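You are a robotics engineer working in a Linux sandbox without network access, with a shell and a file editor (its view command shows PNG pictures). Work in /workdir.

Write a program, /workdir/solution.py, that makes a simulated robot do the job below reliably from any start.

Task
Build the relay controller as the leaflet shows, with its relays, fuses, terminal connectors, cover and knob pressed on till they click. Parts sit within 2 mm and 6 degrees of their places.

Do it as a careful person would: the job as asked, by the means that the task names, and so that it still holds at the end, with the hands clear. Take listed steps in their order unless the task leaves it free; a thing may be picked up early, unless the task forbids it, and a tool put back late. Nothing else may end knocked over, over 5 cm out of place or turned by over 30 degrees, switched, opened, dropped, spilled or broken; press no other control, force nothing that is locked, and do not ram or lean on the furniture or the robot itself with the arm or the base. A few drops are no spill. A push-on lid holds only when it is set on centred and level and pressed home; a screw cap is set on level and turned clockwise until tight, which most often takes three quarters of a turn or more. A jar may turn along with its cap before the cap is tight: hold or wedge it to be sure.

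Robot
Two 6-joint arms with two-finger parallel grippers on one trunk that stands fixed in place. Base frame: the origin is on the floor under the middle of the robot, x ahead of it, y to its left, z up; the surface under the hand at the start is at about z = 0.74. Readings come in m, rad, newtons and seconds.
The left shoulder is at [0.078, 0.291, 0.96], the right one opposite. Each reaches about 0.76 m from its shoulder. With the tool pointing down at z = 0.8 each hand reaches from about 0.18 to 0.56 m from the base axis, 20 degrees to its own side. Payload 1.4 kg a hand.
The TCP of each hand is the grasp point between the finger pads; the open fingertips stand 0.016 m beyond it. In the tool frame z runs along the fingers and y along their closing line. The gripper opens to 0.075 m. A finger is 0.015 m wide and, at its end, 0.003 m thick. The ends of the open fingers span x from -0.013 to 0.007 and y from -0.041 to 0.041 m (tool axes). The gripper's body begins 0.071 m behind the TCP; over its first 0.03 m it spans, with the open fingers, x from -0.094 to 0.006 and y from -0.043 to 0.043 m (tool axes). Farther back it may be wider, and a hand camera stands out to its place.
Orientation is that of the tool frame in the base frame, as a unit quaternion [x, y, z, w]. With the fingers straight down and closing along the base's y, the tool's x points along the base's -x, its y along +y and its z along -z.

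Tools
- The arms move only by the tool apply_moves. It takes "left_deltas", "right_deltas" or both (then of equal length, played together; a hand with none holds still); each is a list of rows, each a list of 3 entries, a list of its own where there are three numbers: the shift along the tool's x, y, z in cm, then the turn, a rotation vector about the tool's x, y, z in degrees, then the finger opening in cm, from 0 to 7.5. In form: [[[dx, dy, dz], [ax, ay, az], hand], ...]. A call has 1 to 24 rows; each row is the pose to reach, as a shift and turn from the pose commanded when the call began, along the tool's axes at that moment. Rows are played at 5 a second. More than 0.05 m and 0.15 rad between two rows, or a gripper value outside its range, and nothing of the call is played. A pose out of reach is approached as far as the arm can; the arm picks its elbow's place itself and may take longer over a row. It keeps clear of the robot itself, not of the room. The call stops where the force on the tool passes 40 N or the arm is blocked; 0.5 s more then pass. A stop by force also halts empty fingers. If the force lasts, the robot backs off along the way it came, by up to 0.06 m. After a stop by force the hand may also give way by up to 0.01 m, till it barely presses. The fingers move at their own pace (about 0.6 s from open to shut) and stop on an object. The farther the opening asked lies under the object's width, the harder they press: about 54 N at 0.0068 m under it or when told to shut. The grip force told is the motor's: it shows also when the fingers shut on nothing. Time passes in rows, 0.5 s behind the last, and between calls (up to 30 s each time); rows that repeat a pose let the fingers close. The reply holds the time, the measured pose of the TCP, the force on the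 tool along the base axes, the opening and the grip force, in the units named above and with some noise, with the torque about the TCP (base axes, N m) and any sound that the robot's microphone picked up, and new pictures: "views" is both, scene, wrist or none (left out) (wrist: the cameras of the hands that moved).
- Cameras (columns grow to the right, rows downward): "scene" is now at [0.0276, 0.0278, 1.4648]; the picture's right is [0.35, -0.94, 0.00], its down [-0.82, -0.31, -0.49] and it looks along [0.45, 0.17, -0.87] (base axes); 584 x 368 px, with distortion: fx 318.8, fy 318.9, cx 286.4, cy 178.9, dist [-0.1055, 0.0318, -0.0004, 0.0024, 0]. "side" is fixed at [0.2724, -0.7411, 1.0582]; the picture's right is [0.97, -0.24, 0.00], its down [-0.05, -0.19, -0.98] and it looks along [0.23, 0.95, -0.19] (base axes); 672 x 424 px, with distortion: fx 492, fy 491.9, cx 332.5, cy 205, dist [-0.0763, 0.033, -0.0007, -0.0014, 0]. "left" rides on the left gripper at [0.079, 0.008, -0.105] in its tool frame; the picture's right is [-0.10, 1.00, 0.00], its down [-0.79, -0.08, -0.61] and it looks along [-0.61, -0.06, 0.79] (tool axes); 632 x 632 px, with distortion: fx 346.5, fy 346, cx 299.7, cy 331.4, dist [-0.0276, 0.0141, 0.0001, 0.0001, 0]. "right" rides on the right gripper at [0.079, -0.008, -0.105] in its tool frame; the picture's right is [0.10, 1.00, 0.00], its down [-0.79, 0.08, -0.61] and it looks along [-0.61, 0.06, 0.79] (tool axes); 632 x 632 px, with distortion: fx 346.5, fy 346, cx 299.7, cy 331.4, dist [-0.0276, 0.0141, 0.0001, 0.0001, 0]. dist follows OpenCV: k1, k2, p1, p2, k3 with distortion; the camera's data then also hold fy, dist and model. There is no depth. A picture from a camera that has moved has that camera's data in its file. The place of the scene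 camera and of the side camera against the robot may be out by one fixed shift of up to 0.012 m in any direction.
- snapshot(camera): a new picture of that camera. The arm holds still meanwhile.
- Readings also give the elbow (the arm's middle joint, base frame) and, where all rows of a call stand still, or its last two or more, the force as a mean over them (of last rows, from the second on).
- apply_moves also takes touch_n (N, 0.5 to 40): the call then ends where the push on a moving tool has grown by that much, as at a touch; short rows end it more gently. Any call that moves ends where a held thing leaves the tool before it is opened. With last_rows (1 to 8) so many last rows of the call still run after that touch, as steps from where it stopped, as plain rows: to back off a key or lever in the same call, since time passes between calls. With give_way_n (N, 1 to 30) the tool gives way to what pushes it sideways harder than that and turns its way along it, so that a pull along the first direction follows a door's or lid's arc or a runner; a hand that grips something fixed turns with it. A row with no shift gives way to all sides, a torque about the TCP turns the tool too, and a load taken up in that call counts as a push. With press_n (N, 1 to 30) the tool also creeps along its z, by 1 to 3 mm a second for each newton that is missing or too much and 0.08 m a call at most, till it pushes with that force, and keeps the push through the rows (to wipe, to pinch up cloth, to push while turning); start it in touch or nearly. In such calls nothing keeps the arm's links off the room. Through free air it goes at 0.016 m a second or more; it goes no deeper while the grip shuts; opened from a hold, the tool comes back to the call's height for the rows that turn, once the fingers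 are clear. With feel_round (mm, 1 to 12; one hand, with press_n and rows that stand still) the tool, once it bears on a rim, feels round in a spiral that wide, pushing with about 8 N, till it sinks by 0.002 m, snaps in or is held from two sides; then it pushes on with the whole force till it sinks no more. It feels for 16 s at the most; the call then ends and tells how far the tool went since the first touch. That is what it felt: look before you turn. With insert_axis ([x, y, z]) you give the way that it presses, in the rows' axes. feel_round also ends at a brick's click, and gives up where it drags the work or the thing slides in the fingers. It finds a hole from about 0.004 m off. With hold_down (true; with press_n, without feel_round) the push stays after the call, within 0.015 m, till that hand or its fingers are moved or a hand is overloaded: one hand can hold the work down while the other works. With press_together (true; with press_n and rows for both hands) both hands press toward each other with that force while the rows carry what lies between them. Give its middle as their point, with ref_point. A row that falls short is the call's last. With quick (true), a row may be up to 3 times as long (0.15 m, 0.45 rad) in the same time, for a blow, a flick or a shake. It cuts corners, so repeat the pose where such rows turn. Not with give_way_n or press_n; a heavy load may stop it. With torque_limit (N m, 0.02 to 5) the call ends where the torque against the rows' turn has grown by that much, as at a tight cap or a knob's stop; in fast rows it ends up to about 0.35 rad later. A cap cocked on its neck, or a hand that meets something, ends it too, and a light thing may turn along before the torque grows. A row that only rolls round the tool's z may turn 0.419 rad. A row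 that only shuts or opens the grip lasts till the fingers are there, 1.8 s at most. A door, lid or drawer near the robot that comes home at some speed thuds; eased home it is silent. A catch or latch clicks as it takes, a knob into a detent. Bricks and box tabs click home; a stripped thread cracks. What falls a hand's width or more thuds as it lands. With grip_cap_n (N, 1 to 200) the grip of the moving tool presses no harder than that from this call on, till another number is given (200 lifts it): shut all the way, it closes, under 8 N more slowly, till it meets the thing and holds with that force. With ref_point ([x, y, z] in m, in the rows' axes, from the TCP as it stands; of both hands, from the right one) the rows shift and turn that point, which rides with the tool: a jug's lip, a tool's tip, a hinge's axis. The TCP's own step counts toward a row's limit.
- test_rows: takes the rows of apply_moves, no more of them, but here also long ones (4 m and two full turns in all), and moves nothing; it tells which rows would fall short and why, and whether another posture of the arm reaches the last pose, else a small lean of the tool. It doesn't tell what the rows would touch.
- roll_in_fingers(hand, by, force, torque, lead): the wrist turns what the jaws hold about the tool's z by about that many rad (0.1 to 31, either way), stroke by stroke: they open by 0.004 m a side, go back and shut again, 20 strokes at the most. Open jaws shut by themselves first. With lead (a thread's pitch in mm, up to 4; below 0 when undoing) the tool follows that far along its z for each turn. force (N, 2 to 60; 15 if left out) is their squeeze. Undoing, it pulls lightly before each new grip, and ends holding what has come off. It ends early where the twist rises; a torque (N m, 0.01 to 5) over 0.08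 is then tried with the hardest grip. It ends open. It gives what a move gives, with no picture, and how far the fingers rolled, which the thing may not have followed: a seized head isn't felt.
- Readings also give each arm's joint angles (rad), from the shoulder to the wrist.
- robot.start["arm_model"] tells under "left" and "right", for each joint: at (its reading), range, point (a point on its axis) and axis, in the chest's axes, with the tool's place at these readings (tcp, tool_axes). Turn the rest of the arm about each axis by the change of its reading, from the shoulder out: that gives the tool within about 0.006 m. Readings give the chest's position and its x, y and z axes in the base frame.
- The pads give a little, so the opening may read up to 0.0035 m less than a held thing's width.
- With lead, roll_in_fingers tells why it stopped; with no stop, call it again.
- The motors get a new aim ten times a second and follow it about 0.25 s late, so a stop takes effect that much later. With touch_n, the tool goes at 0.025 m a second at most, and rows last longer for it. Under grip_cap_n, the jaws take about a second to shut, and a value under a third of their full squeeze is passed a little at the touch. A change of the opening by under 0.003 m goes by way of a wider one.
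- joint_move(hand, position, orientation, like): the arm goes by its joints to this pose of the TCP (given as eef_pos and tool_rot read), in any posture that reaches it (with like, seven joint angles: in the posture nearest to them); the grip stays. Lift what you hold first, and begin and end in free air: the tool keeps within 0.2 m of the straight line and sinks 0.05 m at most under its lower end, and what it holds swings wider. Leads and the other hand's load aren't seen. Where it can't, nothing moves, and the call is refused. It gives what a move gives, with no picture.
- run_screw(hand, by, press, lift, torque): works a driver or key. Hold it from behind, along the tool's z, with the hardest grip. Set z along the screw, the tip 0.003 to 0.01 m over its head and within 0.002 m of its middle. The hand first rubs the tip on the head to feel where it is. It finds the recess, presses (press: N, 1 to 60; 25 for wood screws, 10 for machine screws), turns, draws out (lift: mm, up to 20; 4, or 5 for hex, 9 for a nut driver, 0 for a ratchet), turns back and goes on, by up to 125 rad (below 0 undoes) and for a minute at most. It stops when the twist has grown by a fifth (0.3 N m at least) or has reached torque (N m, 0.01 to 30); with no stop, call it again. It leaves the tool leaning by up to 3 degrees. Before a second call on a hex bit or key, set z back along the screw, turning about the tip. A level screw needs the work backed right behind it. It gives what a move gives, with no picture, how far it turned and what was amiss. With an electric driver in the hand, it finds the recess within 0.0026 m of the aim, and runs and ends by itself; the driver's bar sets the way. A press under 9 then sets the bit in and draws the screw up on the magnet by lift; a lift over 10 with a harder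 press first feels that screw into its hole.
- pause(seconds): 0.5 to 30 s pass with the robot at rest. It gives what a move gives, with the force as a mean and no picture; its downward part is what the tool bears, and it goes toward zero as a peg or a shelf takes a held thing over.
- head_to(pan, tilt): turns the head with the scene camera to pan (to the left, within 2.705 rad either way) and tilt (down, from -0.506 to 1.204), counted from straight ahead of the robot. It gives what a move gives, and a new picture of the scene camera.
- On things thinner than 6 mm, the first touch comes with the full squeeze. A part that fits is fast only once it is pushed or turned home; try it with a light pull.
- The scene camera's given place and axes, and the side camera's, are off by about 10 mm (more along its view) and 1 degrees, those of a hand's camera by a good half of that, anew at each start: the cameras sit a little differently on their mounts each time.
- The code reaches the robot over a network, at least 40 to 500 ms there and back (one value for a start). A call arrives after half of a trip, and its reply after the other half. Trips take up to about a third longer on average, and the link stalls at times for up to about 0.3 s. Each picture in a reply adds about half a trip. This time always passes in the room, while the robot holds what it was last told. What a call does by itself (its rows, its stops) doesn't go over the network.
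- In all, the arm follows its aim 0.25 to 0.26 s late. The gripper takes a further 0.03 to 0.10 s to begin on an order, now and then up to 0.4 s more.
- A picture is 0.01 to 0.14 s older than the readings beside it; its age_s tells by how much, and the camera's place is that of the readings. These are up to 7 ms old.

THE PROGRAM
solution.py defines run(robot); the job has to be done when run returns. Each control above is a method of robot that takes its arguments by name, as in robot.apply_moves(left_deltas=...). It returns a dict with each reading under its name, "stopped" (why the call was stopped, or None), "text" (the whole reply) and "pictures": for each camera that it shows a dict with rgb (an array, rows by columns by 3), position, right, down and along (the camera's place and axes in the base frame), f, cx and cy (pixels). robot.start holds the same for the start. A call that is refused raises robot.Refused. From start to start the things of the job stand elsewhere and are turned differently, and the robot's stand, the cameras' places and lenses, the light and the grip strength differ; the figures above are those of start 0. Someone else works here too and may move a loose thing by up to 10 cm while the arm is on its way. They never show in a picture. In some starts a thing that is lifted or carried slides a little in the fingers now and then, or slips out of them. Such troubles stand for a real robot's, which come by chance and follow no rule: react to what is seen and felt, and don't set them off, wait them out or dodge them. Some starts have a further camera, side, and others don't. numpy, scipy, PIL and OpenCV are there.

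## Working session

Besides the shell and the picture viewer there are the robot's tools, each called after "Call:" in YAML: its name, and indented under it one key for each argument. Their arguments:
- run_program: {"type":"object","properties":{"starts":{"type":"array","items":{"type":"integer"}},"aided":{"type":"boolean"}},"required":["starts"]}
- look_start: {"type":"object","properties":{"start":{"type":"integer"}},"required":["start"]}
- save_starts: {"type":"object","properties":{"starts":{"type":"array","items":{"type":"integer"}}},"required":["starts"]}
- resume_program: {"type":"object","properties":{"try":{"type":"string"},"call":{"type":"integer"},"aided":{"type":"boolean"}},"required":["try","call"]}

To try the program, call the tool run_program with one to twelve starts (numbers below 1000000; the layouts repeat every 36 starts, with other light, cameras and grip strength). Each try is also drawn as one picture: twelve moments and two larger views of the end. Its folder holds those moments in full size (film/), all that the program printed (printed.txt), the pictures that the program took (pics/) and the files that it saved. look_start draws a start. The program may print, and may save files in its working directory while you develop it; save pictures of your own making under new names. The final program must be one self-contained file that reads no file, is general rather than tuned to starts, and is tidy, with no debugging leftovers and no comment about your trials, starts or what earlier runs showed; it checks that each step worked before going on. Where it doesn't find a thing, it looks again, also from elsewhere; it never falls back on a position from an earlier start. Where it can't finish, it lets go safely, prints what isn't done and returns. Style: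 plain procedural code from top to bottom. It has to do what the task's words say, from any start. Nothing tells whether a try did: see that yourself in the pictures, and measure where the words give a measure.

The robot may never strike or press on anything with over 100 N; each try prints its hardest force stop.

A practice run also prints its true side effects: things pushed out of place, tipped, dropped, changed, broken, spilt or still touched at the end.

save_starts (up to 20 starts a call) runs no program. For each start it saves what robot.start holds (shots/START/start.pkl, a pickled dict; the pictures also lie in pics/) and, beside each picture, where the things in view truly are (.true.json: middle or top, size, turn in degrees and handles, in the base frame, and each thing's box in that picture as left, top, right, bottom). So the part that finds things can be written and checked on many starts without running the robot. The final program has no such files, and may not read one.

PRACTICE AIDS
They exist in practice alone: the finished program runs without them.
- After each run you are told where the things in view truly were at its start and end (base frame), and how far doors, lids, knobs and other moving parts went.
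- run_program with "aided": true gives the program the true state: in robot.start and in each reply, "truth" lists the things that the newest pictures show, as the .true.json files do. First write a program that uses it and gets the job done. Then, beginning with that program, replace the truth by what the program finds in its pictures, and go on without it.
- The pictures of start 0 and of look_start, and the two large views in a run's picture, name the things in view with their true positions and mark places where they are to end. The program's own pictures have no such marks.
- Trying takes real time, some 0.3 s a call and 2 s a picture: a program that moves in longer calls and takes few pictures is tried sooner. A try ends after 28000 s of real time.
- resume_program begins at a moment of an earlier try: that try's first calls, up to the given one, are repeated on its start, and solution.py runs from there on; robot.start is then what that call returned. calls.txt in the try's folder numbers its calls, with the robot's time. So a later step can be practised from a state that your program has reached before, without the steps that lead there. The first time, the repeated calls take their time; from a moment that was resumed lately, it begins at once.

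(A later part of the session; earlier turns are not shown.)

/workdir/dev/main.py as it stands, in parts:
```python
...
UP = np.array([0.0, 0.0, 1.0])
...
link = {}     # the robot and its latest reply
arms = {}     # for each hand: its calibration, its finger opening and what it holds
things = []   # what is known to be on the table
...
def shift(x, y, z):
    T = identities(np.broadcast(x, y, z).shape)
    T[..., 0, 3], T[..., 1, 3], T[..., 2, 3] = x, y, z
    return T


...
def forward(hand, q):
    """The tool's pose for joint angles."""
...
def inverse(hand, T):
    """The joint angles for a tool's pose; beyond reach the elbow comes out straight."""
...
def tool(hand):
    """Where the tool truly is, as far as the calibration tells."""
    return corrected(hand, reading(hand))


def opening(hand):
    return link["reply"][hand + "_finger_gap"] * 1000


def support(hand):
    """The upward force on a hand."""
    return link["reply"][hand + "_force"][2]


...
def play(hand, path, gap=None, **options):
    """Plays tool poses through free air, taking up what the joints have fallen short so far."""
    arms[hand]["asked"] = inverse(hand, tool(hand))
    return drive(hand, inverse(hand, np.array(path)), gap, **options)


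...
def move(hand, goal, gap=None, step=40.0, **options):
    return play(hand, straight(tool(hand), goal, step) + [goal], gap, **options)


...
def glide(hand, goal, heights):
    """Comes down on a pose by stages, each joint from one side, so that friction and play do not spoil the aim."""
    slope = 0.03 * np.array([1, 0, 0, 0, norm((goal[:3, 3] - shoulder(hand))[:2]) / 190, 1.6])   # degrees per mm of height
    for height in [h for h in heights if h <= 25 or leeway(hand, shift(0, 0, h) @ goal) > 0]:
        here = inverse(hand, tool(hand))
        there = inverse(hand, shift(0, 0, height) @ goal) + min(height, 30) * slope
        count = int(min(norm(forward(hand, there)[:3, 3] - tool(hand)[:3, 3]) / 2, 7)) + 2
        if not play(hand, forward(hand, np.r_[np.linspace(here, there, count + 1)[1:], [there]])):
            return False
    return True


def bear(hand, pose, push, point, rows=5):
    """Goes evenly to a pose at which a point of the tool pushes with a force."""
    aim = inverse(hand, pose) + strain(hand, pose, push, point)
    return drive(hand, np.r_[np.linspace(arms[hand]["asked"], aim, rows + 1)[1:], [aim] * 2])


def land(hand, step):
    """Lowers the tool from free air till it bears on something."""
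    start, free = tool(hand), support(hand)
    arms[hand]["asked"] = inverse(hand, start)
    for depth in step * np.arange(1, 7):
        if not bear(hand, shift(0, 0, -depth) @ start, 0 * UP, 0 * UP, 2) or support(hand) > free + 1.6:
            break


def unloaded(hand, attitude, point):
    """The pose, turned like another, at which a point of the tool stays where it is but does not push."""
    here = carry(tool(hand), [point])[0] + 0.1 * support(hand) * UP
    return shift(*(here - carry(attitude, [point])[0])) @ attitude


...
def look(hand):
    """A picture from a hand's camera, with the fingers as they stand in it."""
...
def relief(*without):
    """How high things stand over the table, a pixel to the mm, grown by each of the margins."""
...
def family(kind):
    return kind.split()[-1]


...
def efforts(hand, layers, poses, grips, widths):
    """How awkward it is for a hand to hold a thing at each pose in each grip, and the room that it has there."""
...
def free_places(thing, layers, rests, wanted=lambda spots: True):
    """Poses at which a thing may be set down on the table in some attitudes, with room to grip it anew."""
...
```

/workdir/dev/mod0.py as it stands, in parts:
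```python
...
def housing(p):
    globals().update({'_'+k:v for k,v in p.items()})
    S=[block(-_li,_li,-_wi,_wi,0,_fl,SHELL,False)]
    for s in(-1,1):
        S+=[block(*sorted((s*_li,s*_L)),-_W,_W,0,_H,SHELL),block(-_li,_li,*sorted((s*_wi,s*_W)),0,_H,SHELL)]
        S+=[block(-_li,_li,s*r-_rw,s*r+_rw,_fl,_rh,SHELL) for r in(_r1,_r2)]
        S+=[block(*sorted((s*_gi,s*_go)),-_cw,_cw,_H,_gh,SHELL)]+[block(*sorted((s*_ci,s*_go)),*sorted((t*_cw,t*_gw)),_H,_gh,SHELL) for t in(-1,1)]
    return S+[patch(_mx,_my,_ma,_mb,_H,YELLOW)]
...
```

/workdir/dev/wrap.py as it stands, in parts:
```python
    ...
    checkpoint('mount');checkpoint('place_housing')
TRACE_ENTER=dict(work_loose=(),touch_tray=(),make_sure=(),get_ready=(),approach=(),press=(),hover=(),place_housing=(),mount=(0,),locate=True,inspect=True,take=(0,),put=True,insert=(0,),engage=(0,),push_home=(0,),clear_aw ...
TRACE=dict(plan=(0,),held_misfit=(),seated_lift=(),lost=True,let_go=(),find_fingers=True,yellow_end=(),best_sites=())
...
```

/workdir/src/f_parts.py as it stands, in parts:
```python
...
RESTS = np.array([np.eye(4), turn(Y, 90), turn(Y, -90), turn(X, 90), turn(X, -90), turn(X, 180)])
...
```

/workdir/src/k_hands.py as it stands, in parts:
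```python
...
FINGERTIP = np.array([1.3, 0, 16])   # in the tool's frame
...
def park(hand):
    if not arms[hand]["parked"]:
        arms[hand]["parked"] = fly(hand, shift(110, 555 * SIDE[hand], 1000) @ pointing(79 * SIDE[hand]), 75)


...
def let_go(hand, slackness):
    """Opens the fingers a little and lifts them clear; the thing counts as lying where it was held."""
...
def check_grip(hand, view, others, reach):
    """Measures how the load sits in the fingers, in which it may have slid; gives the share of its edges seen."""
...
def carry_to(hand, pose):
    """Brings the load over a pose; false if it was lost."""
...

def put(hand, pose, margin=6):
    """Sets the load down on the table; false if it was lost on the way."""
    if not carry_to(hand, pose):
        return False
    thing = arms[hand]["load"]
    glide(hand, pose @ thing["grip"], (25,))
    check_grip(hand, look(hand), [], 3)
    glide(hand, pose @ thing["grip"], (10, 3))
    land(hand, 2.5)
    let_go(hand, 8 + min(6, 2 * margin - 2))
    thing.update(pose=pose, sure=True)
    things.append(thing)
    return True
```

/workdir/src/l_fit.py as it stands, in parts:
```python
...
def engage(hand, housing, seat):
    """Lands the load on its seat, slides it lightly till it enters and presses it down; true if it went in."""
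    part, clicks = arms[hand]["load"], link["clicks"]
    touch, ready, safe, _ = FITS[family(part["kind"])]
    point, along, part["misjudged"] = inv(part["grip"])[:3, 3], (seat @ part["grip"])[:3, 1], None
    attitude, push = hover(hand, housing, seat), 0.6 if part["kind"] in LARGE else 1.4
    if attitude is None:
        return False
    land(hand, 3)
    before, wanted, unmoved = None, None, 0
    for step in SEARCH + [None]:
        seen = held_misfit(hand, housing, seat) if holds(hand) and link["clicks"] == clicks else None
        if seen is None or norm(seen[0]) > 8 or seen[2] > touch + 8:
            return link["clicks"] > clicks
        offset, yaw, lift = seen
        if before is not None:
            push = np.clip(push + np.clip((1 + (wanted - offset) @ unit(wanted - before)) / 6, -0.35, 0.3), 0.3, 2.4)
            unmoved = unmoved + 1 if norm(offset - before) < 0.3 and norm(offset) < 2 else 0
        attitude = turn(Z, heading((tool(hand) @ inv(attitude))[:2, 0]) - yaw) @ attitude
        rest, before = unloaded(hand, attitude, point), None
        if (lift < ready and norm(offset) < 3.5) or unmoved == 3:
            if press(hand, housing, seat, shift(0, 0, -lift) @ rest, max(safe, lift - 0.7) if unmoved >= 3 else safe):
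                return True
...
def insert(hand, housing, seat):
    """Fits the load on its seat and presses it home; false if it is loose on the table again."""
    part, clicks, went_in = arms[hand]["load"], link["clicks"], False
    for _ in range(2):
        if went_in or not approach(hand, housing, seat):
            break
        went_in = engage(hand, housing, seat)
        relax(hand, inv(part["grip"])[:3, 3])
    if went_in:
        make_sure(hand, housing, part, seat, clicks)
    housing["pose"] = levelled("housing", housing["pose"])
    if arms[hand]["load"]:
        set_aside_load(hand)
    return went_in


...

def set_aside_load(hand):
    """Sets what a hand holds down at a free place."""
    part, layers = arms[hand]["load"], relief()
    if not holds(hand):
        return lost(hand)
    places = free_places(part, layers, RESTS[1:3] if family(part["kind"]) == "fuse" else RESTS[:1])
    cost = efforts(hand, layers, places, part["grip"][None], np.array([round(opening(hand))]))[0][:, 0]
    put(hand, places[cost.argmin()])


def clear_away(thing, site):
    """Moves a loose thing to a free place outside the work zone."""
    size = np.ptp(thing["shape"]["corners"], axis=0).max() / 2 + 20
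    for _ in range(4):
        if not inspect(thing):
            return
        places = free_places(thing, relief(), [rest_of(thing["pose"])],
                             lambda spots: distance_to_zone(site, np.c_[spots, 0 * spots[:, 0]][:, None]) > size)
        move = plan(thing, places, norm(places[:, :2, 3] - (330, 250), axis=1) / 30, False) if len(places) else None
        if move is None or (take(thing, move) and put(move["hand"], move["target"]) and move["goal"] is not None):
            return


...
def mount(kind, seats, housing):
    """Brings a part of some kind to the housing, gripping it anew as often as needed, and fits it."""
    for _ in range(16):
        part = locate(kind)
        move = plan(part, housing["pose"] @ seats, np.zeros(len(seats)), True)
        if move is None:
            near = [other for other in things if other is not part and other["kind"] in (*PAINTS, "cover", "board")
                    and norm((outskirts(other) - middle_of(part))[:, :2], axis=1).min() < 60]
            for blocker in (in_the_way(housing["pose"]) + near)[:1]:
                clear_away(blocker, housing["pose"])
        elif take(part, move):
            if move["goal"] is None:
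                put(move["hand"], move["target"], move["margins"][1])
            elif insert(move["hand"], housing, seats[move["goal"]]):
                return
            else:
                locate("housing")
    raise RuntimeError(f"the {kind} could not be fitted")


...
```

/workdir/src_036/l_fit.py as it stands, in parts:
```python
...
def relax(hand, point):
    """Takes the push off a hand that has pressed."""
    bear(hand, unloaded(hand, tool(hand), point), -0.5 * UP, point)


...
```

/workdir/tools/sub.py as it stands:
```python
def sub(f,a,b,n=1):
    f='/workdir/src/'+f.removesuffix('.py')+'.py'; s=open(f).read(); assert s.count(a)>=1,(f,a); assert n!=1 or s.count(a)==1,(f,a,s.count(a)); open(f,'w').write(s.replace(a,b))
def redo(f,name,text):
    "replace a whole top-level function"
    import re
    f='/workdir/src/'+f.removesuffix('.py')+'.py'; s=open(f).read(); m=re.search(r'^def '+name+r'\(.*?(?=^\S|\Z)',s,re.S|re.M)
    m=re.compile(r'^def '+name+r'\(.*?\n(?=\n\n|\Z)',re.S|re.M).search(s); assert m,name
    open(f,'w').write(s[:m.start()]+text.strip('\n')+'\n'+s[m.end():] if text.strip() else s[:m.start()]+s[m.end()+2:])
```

```bash
cd /workdir && cat tools/sub.py && python - <<'E'
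import sys; sys.path.insert(0,'tools')
from sub import sub, redo
sub('d_motion','''        if not play(hand, forward(hand, np.r_[np.linspace(here, there, count + 1)[1:], [there]])):
''','''        if not play(hand, forward(hand, np.r_[np.linspace(here, there, count + 1)[1:], [there]])) or support(hand) > 9:
''')
redo('d_motion','land','''def land(hand, step):
    """Lowers the tool from free air by six steps at most; true if it has come to bear on something."""
    start, free = tool(hand), min(support(hand), 3)
    arms[hand]["asked"] = inverse(hand, start)
    for depth in step * np.arange(1, 7):
        if not bear(hand, shift(0, 0, -depth) @ start, 0 * UP, 0 * UP, 2) or support(hand) > free + 1.6:
            return True
    return False
''')
s=open('src/k_hands.py').read()
s=s[:s.index('def put(')]+'''def set_down(hand, pose, margin=6):
    """Sets the load down on the table; false if it was lost on the way or if the place is taken."""
    thing = arms[hand]["load"]
    if not (carry_to(hand, pose) and glide(hand, pose @ thing["grip"], (25,))):
        return False
    check_grip(hand, look(hand), [], 3)
    if not glide(hand, pose @ thing["grip"], (10, 3)):
        return False
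    land(hand, 2.5)
    let_go(hand, 8 + min(6, 2 * margin - 2))
    thing.update(pose=pose, sure=True)
    things.append(thing)
    return True


def set_aside_load(hand):
    """Sets what a hand holds, if anything, down at a free place."""
    part = arms[hand]["load"]
    if part is None:
        return
    layers = relief()
    places = free_places(part, layers, RESTS[1:3] if family(part["kind"]) == "fuse" else RESTS[:1])
    cost = efforts(hand, layers, places, part["grip"][None], np.array([round(opening(hand))]))[0][:, 0]
    while arms[hand]["load"]:
        if not np.isfinite(cost).any():
            raise RuntimeError(f"there is no room to set the {part['kind']} down")
        set_down(hand, places[cost.argmin()])
        cost[norm((places - places[cost.argmin()])[:, :2, 3], axis=1) < 60] = np.inf


def transfer(move):
    """Sets the load down as planned, or else anywhere; true if it is at the planned place."""
    done = set_down(move["hand"], move["target"], move["margins"][1])
    set_aside_load(move["hand"])
    return done
'''
open('src/k_hands.py','w').write(s)
f='src/l_fit.py'
s=open(f).read()
s=s[:s.index('def set_aside_load(')]+s[s.index('def clear_away('):]
open(f,'w').write(s)
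f='l_fit'
sub(f,'put(move["hand"], move["target"]) and move','transfer(move) and move')
sub(f,'            put(move["hand"], move["target"])\n','            transfer(move)\n')
sub(f,'put(move["hand"], move["target"], move["margins"][1])','transfer(move)')
sub(f,'''    if arms[hand]["load"]:
        set_aside_load(hand)
    return went_in''','''    set_aside_load(hand)
    return went_in''')
sub(f,'''        if arms[hand]["load"]:
            set_aside_load(hand)
        park(hand)''','''        set_aside_load(hand)
        park(hand)''')
sub(f,'''    land(hand, 3)
    aim = shift(0, 0, -1) @ unloaded(hand, housing["pose"] @ grip, FINGERTIP)
    for force in (22, 27, 32):
        if not bear(hand, aim, -force * UP, FINGERTIP, 7) or link["clicks"] > clicks:
            break
    relax(hand, FINGERTIP)
''','''    if land(hand, 3):
        aim = shift(0, 0, -1) @ unloaded(hand, housing["pose"] @ grip, FINGERTIP)
        for force in (22, 27, 32):
            if not bear(hand, aim, -force * UP, FINGERTIP, 7) or link["clicks"] > clicks:
                break
        relax(hand, FINGERTIP)
''')
s=open('dev/wrap.py').read().replace('put=True,','set_down=True,');open('dev/wrap.py','w').write(s)
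s=open('tools/lg.py').read().replace("'put'","'set_down'");open('tools/lg.py','w').write(s)
E
./build.sh; cat src/c_vision.py src/e_calib.py src/f_parts.py
```

```text
def sub(f,a,b,n=1):
    f='/workdir/src/'+f.removesuffix('.py')+'.py'; s=open(f).read(); assert s.count(a)>=1,(f,a); assert n!=1 or s.count(a)==1,(f,a,s.count(a)); open(f,'w').write(s.replace(a,b))
def redo(f,name,text):
    "replace a whole top-level function"
    import re
    f='/workdir/src/'+f.removesuffix('.py')+'.py'; s=open(f).read(); m=re.search(r'^def '+name+r'\(.*?(?=^\S|\Z)',s,re.S|re.M)
    m=re.compile(r'^def '+name+r'\(.*?\n(?=\n\n|\Z)',re.S|re.M).search(s); assert m,name
    open(f,'w').write(s[:m.start()]+text.strip('\n')+'\n'+s[m.end():] if text.strip() else s[:m.start()]+s[m.end()+2:])

# ---------------------------------------------------------------- pictures

def tint(rgb):
    """Colours as red-green, yellow-blue and a lightly weighted brightness."""
    r, g, b = np.moveaxis(np.log(np.maximum(rgb, 0) + 25.0), -1, 0)
    return np.stack([r - g, (r + g) / 2 - b, 0.15 * (r + g + b)], -1).astype(np.float32)


def lit(paint, normal):
    """A paint's colour on a face: upright faces are darker and lack the sheen of those that look up."""
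    upward = np.maximum(np.asarray(normal)[..., 2:], -0.2)
    return np.maximum(np.array(paint) - 22 * (1 - upward), 5) * (0.56 + 0.44 * upward)


def likeness(tints, expected, width):
    return np.exp(-0.5 * (((tints - expected) / width) ** 2).sum(-1))


def table_likeness(tints):
    return likeness(tints, tint(TABLE), np.float32([0.06, 0.09, 0.4]))


def balanced(rgb):
    """The picture with its colours scaled so that the table has its usual brown; burnt-out parts stay white."""
    rgb = rgb.astype(np.float32)
    pixels = rgb[::4, ::4].reshape(-1, 3) + 1
    warm, yellow = np.log(pixels[:, 0] / pixels[:, 1]), np.log(pixels[:, 1] / pixels[:, 2])
    brown = (warm > 0.08) & (warm < 0.36) & (yellow > 0.02) & (yellow < 0.42) & (pixels[:, 0] > 40)
    image = rgb * (TABLE / np.median(pixels[brown], 0)).astype(np.float32) if brown.sum() > 200 else rgb
    burnt = np.clip((rgb.min(-1, keepdims=True) - 215) / 25, 0, 1)
    return image + burnt * (image.max(-1, keepdims=True) - image)


def camera_pose(picture):
    axes = np.array([picture["right"], picture["down"], picture["along"]]).T
    return frame(Rotation.from_matrix(axes).as_matrix(), np.array(picture["position"]) * 1000)


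def view_of(picture, pose):
    image = balanced(picture["rgb"])
    tints = tint(image)
    return dict(image=image, tint=tints, labels=sort_colours(tints), pose=pose, size=np.array(image.shape[1::-1]), dist=picture["dist"],
                focal=np.array([picture["f"], picture["fy"]]), centre=np.array([picture["cx"], picture["cy"]]))


def lens(view, points):
    """The pixels of points given in the camera's frame."""
    depth = np.maximum(points[..., 2], 1e-3)
    x, y = np.clip(points[..., 0] / depth, -2, 2), np.clip(points[..., 1] / depth, -2, 2)
    k1, k2, p1, p2, k3 = view["dist"]
    r = x * x + y * y
    gain = 1 + r * (k1 + r * (k2 + r * k3))
    bent = np.stack([x * gain + 2 * p1 * x * y + p2 * (r + 2 * x * x),
                     y * gain + 2 * p2 * x * y + p1 * (r + 2 * y * y)], -1)
    return bent * view["focal"] + view["centre"]


def project(view, points):
    return lens(view, carry(inv(view["pose"]), points))


def rays(view, pixels):
    """The directions through pixels, in the camera's frame and one unit deep."""
    directions = np.zeros(np.shape(pixels)[:-1] + (3,)) + UP
    for _ in range(6):
        directions[..., :2] += (pixels - lens(view, directions)) / view["focal"]
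    return directions


def ground(view, pixels, z):
    """Where the rays through pixels come down to a height."""
    eye, directions = view["pose"][:3, 3], rays(view, pixels) @ view["pose"][:3, :3].T
    return eye + directions * (z - eye[2]) / np.minimum(directions[..., 2:], -1e-3)


def within(view, pixels, border=0):
    return ((pixels >= border) & (pixels <= view["size"] - 1 - border)).all(-1)


def sample(image, pixels):
    count, shape = int(np.prod(pixels.shape[:-1])), pixels.shape[:-1] + image.shape[2:]
    flat = np.zeros((count + 1024 - count % 1024, 2), np.float32)
    flat[:count] = pixels.reshape(-1, 2)
    values = cv2.remap(image, flat.reshape(-1, 1024, 2), None, cv2.INTER_LINEAR, borderMode=cv2.BORDER_REPLICATE)
    return values.reshape((-1,) + image.shape[2:])[:count].reshape(shape)


def render(eye, bodies, directions):
    """Depth, paint, normal and index of the first of the (shape, pose) bodies that each ray meets."""
    count = len(directions)
    depth, colour, normal, owner = np.full(count, 1e6), np.tile(TABLE, (count, 1)), np.tile(UP, (count, 1)), np.full(count, -1)
    for index, (shape, pose) in enumerate(bodies):
        T = inv(eye) @ pose
        for (corners, paint, _), planes in zip(shape["solids"], shape["faces"]):
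            corners = carry(T, corners)
            if corners[:, 2].max() < 1:
                continue
            near = np.arange(count)
            if corners[:, 2].min() > 1:
                flat = corners[:, :2] / corners[:, 2:]
                low, high = flat.min(0), flat.max(0)
                near = np.nonzero((directions[:, 0] > low[0]) & (directions[:, 0] < high[0])
                                  & (directions[:, 1] > low[1]) & (directions[:, 1] < high[1]))[0]
            if not len(near):
                continue
            normals = planes[:, :3] @ T[:3, :3].T
            facing = directions[near] @ normals.T
            crossing = (normals @ T[:3, 3] - planes[:, 3]) / (facing + 1e-12)
            entries = np.where(facing < 0, crossing, -1e9)
            entry = entries.max(1)
            hit = (entry < np.where(facing < 0, 1e9, crossing).min(1)) & (entry > 0) & (entry < depth[near])
            near, face = near[hit], entries[hit].argmax(1)
            depth[near], colour[near], owner[near] = entry[hit], paint, index
            normal[near] = normals[face] @ eye[:3, :3].T
    return depth, colour, normal, owner


def expected_edges(view, shape, pose, others, creases=True):
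    """The edge points of a body that should show: index, pixel, normal and the colour step across."""
    T = inv(view["pose"]) @ pose
    points = carry(T, shape["points"])
    pixels = lens(view, points)
    index = np.nonzero((points[:, 2] > 20) & within(view, pixels, 6))[0]
    points, pixels = points[index], pixels[index]
    along = lens(view, points + 0.1 * shape["directions"][index] @ T[:3, :3].T) - pixels
    crosswise = norm(along, axis=1) * 10 * points[:, 2] / view["focal"][0] > 0.3
    normals = unit(along)[:, ::-1] * (-1, 1)
    probes = np.vstack([points / points[:, 2:], rays(view, pixels + 0.8 * normals), rays(view, pixels - 0.8 * normals)])
    depth, paint, facing, owner = (np.array(np.split(part, 3))
                                  for part in render(view["pose"], [(shape, pose)] + list(others), probes))
    steps = lit(paint[1], facing[1]) - lit(paint[2], facing[2])
    shown = crosswise & (depth[0] > points[:, 2] - 0.15) & (owner[1:] == 0).any(0) & (norm(steps, axis=1) > 12)
    shown &= creases | (norm(paint[1] - paint[2], axis=1) > 12)
    return index[shown], pixels[shown], normals[shown], steps[shown]


def telling(steps):
    """The direction in colour along which to seek each step; small changes of brightness may be shadow."""
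    bright = steps.mean(1, keepdims=True)
    return unit(steps - 0.6 * bright - 0.35 * np.clip(bright, -40, 40))


def find_edges(view, pixels, normals, steps, reach):
    """The nearby place of each expected edge in the picture, and how far it is to be trusted."""
    offsets = np.arange(-reach - 1, reach + 1.01, 0.5)
    lines = pixels[:, None] + offsets[None, :, None] * normals[:, None]
    sideways = (normals[:, ::-1] * (1, -1))[:, None]
    profile = sum(sample(view["image"], lines + k * sideways) for k in (-1.2, 0, 1.2)) / 3
    hue = telling(steps)
    slope = np.einsum("nsc,nc->ns", profile[:, 3:] - profile[:, :-3], hue)
    offsets = (offsets[3:] + offsets[:-3]) / 2
    wanted = 0.45 * (steps * hue).sum(1)
    peak = np.pad((slope[:, 1:-1] >= slope[:, 2:]) & (slope[:, 1:-1] > slope[:, :-2]), ((0, 0), (1, 1)))
    merit = peak * np.minimum(slope, wanted[:, None] + 0.2 * slope) * np.exp(-0.5 * (offsets / (0.8 * reach)) ** 2)
    i, j = np.arange(len(pixels)), merit.argmax(1).clip(1, len(offsets) - 2)
    before, top, after = slope[i, j - 1], slope[i, j], slope[i, j + 1]
    offset = offsets[j] + 0.5 * np.clip(0.5 * (before - after) / np.minimum(before - 2 * top + after, -1e-6), -1, 1)
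    trust = (peak[i, j] & (top > np.maximum(2.5, 0.2 * wanted))) * np.minimum(top / 15, 1)
    return pixels + offset[:, None] * normals, trust


def slack(pose, normal, slide, spin, lift, tilt):
    """How firmly a body is expected to keep to a plane, as an information matrix in its own axes."""
    across = np.outer(pose[:3, :3].T @ normal, pose[:3, :3].T @ normal)
    along, zero = np.eye(3) - across, np.zeros((3, 3))
    return np.block([[along / slide ** 2 + across / lift ** 2, zero], [zero, across / spin ** 2 + along / tilt ** 2]])


def image_slopes(view, T, points, directions):
    """How far body points move along picture directions as the body shifts and turns in its own axes."""
    seen = carry(T, points)
    pull = np.c_[directions, -(directions * seen[:, :2]).sum(1) / seen[:, 2]] @ T[:3, :3] * view["focal"][0] / seen[:, 2:]
    return np.c_[pull, np.radians(np.cross(points, pull))]


def fit(view, shape, pose, firmness, others=(), reaches=(4, 2.5, 2), expected=None):
    """Moves a body till its edges lie on those in the picture; share tells how many of them do."""
    expected, to_camera = pose if expected is None else expected, inv(view["pose"])
    for reach in reaches:
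        index, pixels, normals, steps = expected_edges(view, shape, pose, others, reach < 3.5)
        if len(index) < 8:
            return dict(pose=pose, share=0.0, found=0, missed=0, weight=np.zeros((6, 6)))
        found, trust = find_edges(view, pixels, normals, steps, reach)
        for scale in np.geomspace(reach, max(0.5, reach / 5), 5):
            misses = ((found - lens(view, carry(to_camera @ pose, shape["points"][index]))) * normals).sum(1)
            slopes = image_slopes(view, to_camera @ pose, shape["points"][index], normals)
            weighted = slopes.T * trust / (1 + (misses / scale) ** 2) ** 2
            weight = weighted @ slopes
            pose = pose @ twist(np.linalg.solve(weight + firmness, weighted @ misses - firmness @ untwist(inv(expected) @ pose)))
    good = (trust > 0) & (np.abs(misses) < 1)
    shares = eigh((slopes.T * good) @ slopes + firmness / 2, slopes.T @ slopes + firmness, eigvals_only=True)
    return dict(pose=pose, share=(good.mean() + shares[0]) / 2, found=good.sum(), missed=(~good).sum(), weight=weight)


def blend(view, shape, pose, firmness, others=(), blurs=(7, 3.5)):
    """Moves a body till its blurred colours lie on those in the picture: coarse, but from far off."""
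    expected, to_camera = pose, inv(view["pose"])
    for blur in blurs:
        corners = project(view, carry(pose, shape["corners"]))
        low, high = np.maximum(corners.min(0) - 3 * blur, 0), np.minimum(corners.max(0) + 3 * blur, view["size"] - 1)
        if (high - low).min() < 4 * blur:
            break
        grid = np.stack(np.meshgrid(*(np.arange(a, b, blur / 1.3) for a, b in zip(low, high))), -1)
        directions = rays(view, grid.reshape(-1, 2))
        depth, paint, normal, owner = render(view["pose"], [(shape, pose)] + list(others), directions)
        wanted, cover, depth, hidden = (cv2.GaussianBlur(layer.astype(np.float32).reshape(grid.shape[:2] + (-1,)), (0, 0), 1.3).reshape(len(owner), -1)
                                        for layer in (tint(lit(paint, normal)), owner == 0, depth * (owner == 0), owner > 0))
        used = (cover[:, 0] > 0.02) & (hidden[:, 0] < 0.05)
        points = carry(inv(to_camera @ pose), (directions * depth)[used] / cover[used])
        image = cv2.GaussianBlur(view["tint"], (0, 0), blur)
        gradients = [cv2.Sobel(image, -1, *order, scale=1 / 8) for order in ((1, 0), (0, 1))]
        for _ in range(7 * used.any()):
            pixels = lens(view, carry(to_camera @ pose, points))
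            misses = (wanted[used] - sample(image, pixels)) * (1, 1, 0.5)
            trust = np.repeat(150 * within(view, pixels) / (1 + (misses ** 2).sum(1) / 0.04), 3)
            steep = np.stack([sample(gradient, pixels) * (1, 1, 0.5) for gradient in gradients], -1)
            slopes = image_slopes(view, to_camera @ pose, np.repeat(points, 3, axis=0), steep.reshape(-1, 2))
            weighted = slopes.T * trust
            pose = pose @ twist(np.linalg.solve(weighted @ slopes + firmness,
                                                weighted @ misses.ravel() - firmness @ untwist(inv(expected) @ pose)))
    return pose


def best_distinct(scores, pixels, apart, keep):
    """Indices of the best scoring poses whose points differ in the picture."""
    chosen, scores = [], scores.copy()
    for _ in range(keep):
        chosen.append(scores.argmax())
        scores[np.abs(pixels - pixels[chosen[-1]]).max((1, 2)) < apart] = -np.inf
    return chosen


def by_edges(view, shape, pose, trials, others=(), keep=3):
    """The trial poses, all near a pose, under which the body's edges meet the strongest contrast."""
    index, _, normals, steps = expected_edges(view, shape, pose, others)
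    if len(index) < 8:
        return [pose]
    some = np.unique(np.linspace(0, len(index) - 1, 160).astype(int))
    normals, steps = normals[some], steps[some]
    pixels = lens(view, carry(inv(view["pose"]) @ trials, shape["points"][index[some]]))
    image = cv2.GaussianBlur(view["image"], (0, 0), 1.2)
    hue = telling(steps)
    contrast = ((sample(image, pixels + 3 * normals) - sample(image, pixels - 3 * normals)) * hue).sum(-1)
    scores = np.clip(contrast / np.maximum((steps * hue).sum(1), 20), -0.3, 0.7).mean(1)
    return trials[best_distinct(scores, pixels, 6, keep)]


def top_colours(shape):
    """Points on and around a body as it looks from above, their tints, and which are table."""
    low, high = shape["low"] - 12, shape["high"] + 12
    step = np.sqrt(np.prod((high - low)[:2]) / 500)
    spots = lattice(np.arange(low[0] + step / 2, high[0], step), np.arange(low[1] + step / 2, high[1], step))
    eye = shift(0, 0, 5000) @ DOWN
    directions = np.c_[spots * (-1, 1) / 5000, np.ones(len(spots))]
    depth, colour, _, owner = render(eye, [(shape, np.eye(4))], directions)
    return carry(eye, directions * np.where(owner < 0, 5000 - shape["low"][2], depth)[:, None]), tint(colour), owner < 0


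def by_colours(view, shape, trials, apart, keep):
    """The trial poses under which an upright body's colours agree best with the picture."""
    points, tints, on_table = top_colours(shape)
    blur = 0.008 * view["size"][0] if view["hand"] else 1.5
    image, scores = cv2.GaussianBlur(np.dstack([view["tint"], table_likeness(view["tint"])]), (0, 0), blur), []
    for batch in np.array_split(trials, 1 + len(trials) // 2000):
        pixels = lens(view, carry(inv(view["pose"]) @ batch, points))
        seen = sample(image, pixels)
        merit = np.where(on_table, seen[..., 3] - 0.7, likeness(seen[..., :3], tints, np.float32(0.2)) + 0.2 - 1.5 * seen[..., 3])
        scores.append((merit * within(view, pixels)).mean(1))
    ends = carry(trials, [shape["low"], shape["high"]])
    return trials[best_distinct(np.concatenate(scores), ends, apart, keep)]



# ---------------------------------------------------------------- finding large things

def lying_flat(kind, x, y, yaw):
    return shift(x, y, TABLE_Z - SHAPES[kind]["low"][2]) @ turn(Z, yaw)


def levelled(kind, pose):
    return lying_flat(kind, *pose[:2, 3], heading(pose[:2, 0]))


def best_fit(view, shape, trials, loose, apart=10, keep=3):
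    """A large thing's best fit from among trial poses."""
    firmness, results = slack(trials[0], UP, 30, 15, *((15, 3) if loose else (4, 1))), []
    for trial in by_colours(view, shape, trials, apart, keep):
        rough = blend(view, shape, trial, firmness, view["screens"], (7, 3.5) if view["hand"] else (3, 1.5))
        results.append(fit(view, shape, rough, firmness, view["screens"], (6, 4, 2.5, 2) if view["hand"] else (3, 2, 2)))
        if results[-1]["share"] > 0.7:
            break
    return max(results, key=lambda result: result["share"])


def sight(view, thing, reach, loose=False):
    """Finds a large thing within reach of where it was."""
    x, y, yaw = lattice(spread(reach, 7), spread(reach, 7), spread(min(reach / 3, 42), 7)).T
    return best_fit(view, thing["shape"], thing["pose"] @ shift(x, y, 0) @ turn(Z, yaw), loose)


def yellow_end(view, pose):
    """Above zero where the housing's yellow mark shows as a pose has it, below zero where it shows at the other end."""
    marks = carry(pose @ turn(Z, np.array([0, 180])), lattice([-87, -85], np.arange(-48, -33, 2), [16]))
    pixels = project(view, marks)
    yellow = (sample(view["tint"], pixels)[..., 1] > 0.45).mean(1) - 0.4
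    return (yellow * within(view, pixels).all(1)) @ (1, -1)


# ---------------------------------------------------------------- calibrating the arms and cameras

def solve_calibration(sightings):
    """Joint offsets, camera mounts and landmark places that agree best with all sightings."""
    marks = list({id(s["thing"]): s["thing"] for s in sightings}.values())
    which = [[mark is s["thing"] for mark in marks].index(True) for s in sightings]
    noise = np.diag(np.array([1, 1, 1, 0.25, 0.25, 0.25]) ** 2)
    scales = [np.linalg.cholesky(inv(inv(s["weight"] + 1e-4 * np.eye(6)) + noise * (1 if s["hand"] else 16))).T for s in sightings]
    fingers = {hand: np.linalg.cholesky(arms[hand]["finger weight"] + 1e-6 * np.eye(6)).T for hand in SIDE}

    def unpack(v):
        offsets = {hand: v[12 * i:12 * i + 6] for i, hand in enumerate(SIDE)}
        eyes = {hand: arms[hand]["stated eye"] @ twist(v[12 * i + 6:12 * i + 12]) for i, hand in enumerate(SIDE)}
        return offsets, eyes, twist(v[24:30]), [lying_flat(mark["kind"], *place) for mark, place in zip(marks, v[30:].reshape(-1, 3))]

    def misfits(v):
        offsets, eyes, head, places = unpack(v)
        errors = []
        for s, index, scale in zip(sightings, which, scales):
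            camera = forward(s["hand"], s["stated"] + offsets[s["hand"]]) @ eyes[s["hand"]] if s["hand"] else s["stated"] @ head
            error = scale @ untwist(inv(camera @ s["seen"]) @ places[index])
            errors.append(error / (1 + error @ error / 12) ** 0.4)
        for i, hand in enumerate(SIDE):
            errors += [offsets[hand] / (1, 1.5, 1.5, 2, 2, 3), v[12 * i + 6:12 * i + 12] / (6, 6, 8, 0.4, 0.4, 0.4),
                       fingers[hand] @ untwist(arms[hand]["finger eye"] @ inv(eyes[hand]))]
        return np.concatenate(errors + [v[24:30] / (10, 10, 15, 1, 1, 1)])

    first = [np.r_[arms[hand]["offset"], untwist(inv(arms[hand]["stated eye"]) @ arms[hand]["eye"])] for hand in SIDE]
    first += [untwist(link["head"])] + [np.r_[mark["pose"][:2, 3], heading(mark["pose"][:2, 0])] for mark in marks]
    result = least_squares(misfits, np.concatenate(first), max_nfev=12, x_scale="jac")
    offsets, eyes, link["head"], places = unpack(result.x)
    for hand in SIDE:
        arms[hand].update(offset=offsets[hand], eye=eyes[hand])
    for mark, place in zip(marks, places):
        mark["pose"] = place
    return norm(result.fun[:6 * len(sightings)].reshape(-1, 6), axis=1)


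def sighting(view, thing, result):
    return dict(hand=view["hand"], stated=view["stated"], seen=inv(view["pose"]) @ result["pose"], weight=result["weight"], thing=thing)

# ---------------------------------------------------------------- finding small parts

PAINTS = {"relay": BLUE, "yellow fuse": YELLOW, "red fuse": RED, "green connector": GREEN,
          "orange connector": ORANGE, "grey connector": GREY, "knob": BLACK}
NEUTRAL = 5   # from this index on, the paints have no hue
RESTS = np.array([np.eye(4), turn(Y, 90), turn(Y, -90), turn(X, 90), turn(X, -90), turn(X, 180)])


def sort_colours(tints):
    """For each tint the index of the part in PAINTS that it may belong to, or -1 for the table."""
    samples = [(index, tint(colour)) for index, paint in enumerate(np.array(list(PAINTS.values())))
               for colour in (0.6 * lit(paint, 0 * UP), 1.1 * lit(paint, 0 * UP), 0.8 * paint, 1.25 * paint - 20, paint + 45)]
    samples += [(-1, tint(TABLE * gain)) for gain in (0.3, 0.45, 0.7, 1.1)]
    labels, centres = map(np.array, zip(*samples))
    return labels[((centres ** 2).sum(1) - 2 * tints @ centres.T).argmin(-1)]


def resting(shape, attitude, middle, floor):
    """The pose of a part in some attitude, with its main solid's middle over a point and its foot on a floor."""
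    x, y, _ = middle - carry(attitude, [shape["solids"][0][0].mean(0)])[0]
    return shift(x, y, floor - carry(attitude, shape["corners"])[:, 2].min()) @ attitude


def middle_of(thing):
    return carry(thing["pose"], [thing["shape"]["solids"][0][0].mean(0)])[0]


def outline(view, solids, pose, origin, size):
    """The picture of solids as a mask, within a window."""
    mask = np.zeros(tuple(size[::-1]), np.uint8)
    for corners, _, _ in solids:
        pixels = (project(view, carry(pose, corners)) - origin) * 8
        cv2.fillConvexPoly(mask, cv2.convexHull(pixels.astype(np.int32)), 1, shift=3)
    return mask


def agreement(view, shape, pose, others, pixels):
    """How well the colours at some pixels agree with a body, each of whose faces may be lit in its own way."""
    _, paint, normal, owner = render(view["pose"], [(shape, pose)] + list(others), rays(view, pixels))
    seen, wanted, main = sample(view["tint"], pixels), tint(lit(paint, normal)), (paint == shape["solids"][0][1]).all(1)
    merit = np.where(owner < 0, table_likeness(seen), likeness(seen, wanted, 0.3) * (1 - table_likeness(seen)))
    faces = np.where(owner == 0, np.round(normal @ pose[:3, :3]) @ (1, 3, 9), np.nan)
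    for face in np.unique(faces[main & (owner == 0)]):
        on = faces == face
        lighting = np.clip(np.median((seen - wanted)[on & main], 0), -0.45, 0.45)
        close = likeness(seen[on], wanted[on] + np.where(main[on, None], 1, (0, 0, 1)) * lighting,
                         np.where(main[on, None], (0.17, 0.17, 0.08), (0.4, 0.4, 0.15)))
        merit[on] = close * (1 - table_likeness(seen[on]))
    return merit.mean()


def ranked(view, shape, poses, tilt, others, pixels):
    """The fits of a part that start from some poses, the likeliest first."""
    results = [fit(view, shape, pose, slack(pose, UP, 8, 12, 2.5, tilt), others, (5, 3, 2)) for pose in poses]
    for result, pose in zip(results, poses):
        result["merit"] = result["share"] + 0.15 * pose[2, 2] + 12 * agreement(view, shape, result["pose"], others, pixels)
    return sorted(results, key=lambda result: -result["merit"])


def identify(view, kind, pixel, floor, others):
    """The ways in which a part may lie near a pixel, the likeliest first."""
    shape, own = SHAPES[kind], list(PAINTS).index(kind)
    painted = [solid for solid in shape["solids"] if solid[1] == PAINTS[kind]]
    spot = ground(view, pixel, floor + 12)
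    half = int(26 * view["focal"][0] / norm(spot - view["pose"][:3, 3])) + 3
    size, origin = np.array([2 * half + 1] * 2), np.round(pixel).astype(int) - half
    labels = view["labels"]
    evidence = np.select([labels == own, labels < 0, labels >= NEUTRAL], [1, -1, 0.8 if own >= NEUTRAL else 0.15], -0.1)
    evidence = cv2.getRectSubPix(evidence.astype(np.float32), (3 * half + 1 | 1,) * 2, tuple(map(float, origin + half)))
    guesses = []
    for rest in RESTS:
        for quarter in range(0, 360, 360 if kind == "knob" and abs(rest[2, 2]) > 0.5 else 90):
            tried = []
            for yaw in range(quarter, quarter + 90, 15):
                pose = resting(shape, turn(Z, yaw) @ rest, spot, floor)
                scores = cv2.matchTemplate(evidence, outline(view, painted, pose, origin, size).astype(np.float32), cv2.TM_CCORR)
                moved = np.array(cv2.minMaxLoc(scores)[3]) - (len(scores) - 1) / 2
                tried.append((scores.max(), shift(*(ground(view, pixel + moved, floor + 12) - spot)) @ pose))
            guesses.append(max(tried, key=lambda guess: guess[0]))
    pixels, best = origin + lattice(*[np.arange(0, 2 * half, half / 22)] * 2), max(score for score, _ in guesses)
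    results = ranked(view, shape, [pose for score, pose in guesses if score >= 0.7 * best or pose[2, 2] > 0.5], 2, others, pixels)
    if results[0]["share"] < 0.5:   # it may lean on something
        leaning = [resting(shape, result["pose"] @ turn(axis, angle), middle_of(dict(result, shape=shape)), floor)
                   for result in results[:4] for axis in (X, Y, Z) for angle in (-18, 18) if abs(result["pose"][2, axis]) < 0.5]
        results = [result for result in ranked(view, shape, leaning, 8, others, pixels)[:1] if result["share"] > 0.6] + results
    return results
```

```bash
cd /workdir && python - <<'E'
import ast,re
s=open('dev/main.py').read();t=ast.parse(s)
names=[n.name for n in t.body if isinstance(n,ast.FunctionDef)]+[x.id for n in t.body if isinstance(n,ast.Assign) for y in n.targets for x in ast.walk(y) if isinstance(x,ast.Name)]
print('unused',[n for n in names if len(re.findall(r'\b'+n+r'\b',s))<2])
for f in t.body:
    if isinstance(f,ast.FunctionDef):
        used={x.id for x in ast.walk(f) if isinstance(x,ast.Name) and isinstance(x.ctx,ast.Load)}
        st={x.id for x in ast.walk(f) if isinstance(x,ast.Name) and isinstance(x.ctx,ast.Store)}|{a.arg for a in f.args.args}
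        u=st-used-{'_'}
        if u: print(f.name,u)
L=s.split('\n');import collections
print(collections.Counter(min(len(l)//10*10,150) for l in L if len(l)>=110))
print([n.name for n in t.body if isinstance(n,ast.FunctionDef) and not ast.get_docstring(n)])
E
grep -n "options\|missed\|\"found\"\|\"cost\"\|step=" dev/main.py | cut -c1-150
```

```text
unused ['run']
blobs {'count'}
Counter({110: 81, 120: 58, 130: 20, 140: 5, 150: 4})
['identities', 'shift', 'turn', 'frame', 'untwist', 'unit', 'lattice', 'spread', 'heading', 'shoulder', 'block', 'slab', 'patch', 'drum', 'well', 'board_solids', 'housing_solids', 'cover_solids', 'relay_solids', 'fuse_solids', 'connector_solids', 'finger_solids', 'likeness', 'table_likeness', 'camera_pose', 'view_of', 'project', 'within', 'sample', 'reading', 'corrected', 'opening', 'listen', 'move', 'set_fingers', 'begin', 'lying_flat', 'levelled', 'sighting', 'middle_of', 'stamp', 'cells', 'on_table', 'family', 'outskirts', 'known', 'forget', 'bodies', 'square', 'in_plain_sight', 'fly', 'park', 'survey', 'get_ready', 'neighbours', 'holds', 'lift_clear', 'in_the_way', 'withdraw', 'run']
460:            return dict(pose=pose, share=0.0, found=0, missed=0, weight=np.zeros((6, 6)))
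470:    return dict(pose=pose, share=(good.mean() + shares[0]) / 2, found=good.sum(), missed=(~good).sum(), weight=weight)
595:def drive(hand, angles, gap=None, **options):
603:        link["reply"] = listen(link["robot"].apply_moves(**{hand + "_deltas": rows}, **options))
611:def play(hand, path, gap=None, **options):
614:    return drive(hand, inverse(hand, np.array(path)), gap, **options)
617:def straight(start, end, step=40.0):
636:def move(hand, goal, gap=None, step=40.0, **options):
637:    return play(hand, straight(tool(hand), goal, step) + [goal], gap, **options)
688:def set_fingers(hand, gap, **options):
689:    play(hand, [tool(hand)] * 4, gap, **options)
1682:    made_out = result["share"] > 0.45 and result["found"] > 50
```

```bash
cd /workdir && awk 'length>120 {n++} END {print n}' dev/main.py; for f in src/*.py; do awk -v f=$(basename $f .py) 'length>126 {print f":"NR": "length}' $f; done | tr '\n' ' '; python -c "import black" 2>&1 | tail -1; grep -n "move(" dev/main.py | cut -c1-140
```

```text
76
b_shapes:104: 127 c_vision:43: 136 c_vision:92: 127 c_vision:190: 129 c_vision:207: 151 c_vision:268: 130 e_calib:45: 131 e_calib:51: 134 e_calib:57: 128 e_calib:77: 136 f_parts:77: 129 f_parts:82: 130 f_parts:85: 128 f_parts:86: 127 g_room:13: 133 g_room:23: 128 h_plan:33: 131 h_plan:44: 150 h_plan:74: 130 h_plan:98: 140 h_plan:104: 132 h_plan:116: 130 h_plan:142: 150 i_unit:24: 128 j_world:39: 136 j_world:48: 128 j_world:69: 132 j_world:96: 134 j_world:100: 128 k_hands:19: 127 k_hands:66: 133 k_hands:118: 134 k_hands:125: 131 k_hands:128: 150 k_hands:174: 148 k_hands:199: 139 k_hands:302: 146 k_hands:307: 130 l_fit:25: 128 l_fit:38: 129 l_fit:39: 132 l_fit:108: 146 l_fit:199: 143 ModuleNotFoundError: No module named 'black'
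636:def move(hand, goal, gap=None, step=40.0, **options):
646:        move(hand, goal)
1355:    return arrived and (path[-1] is down or norm(back - down) < 1 or move(hand, down))
```

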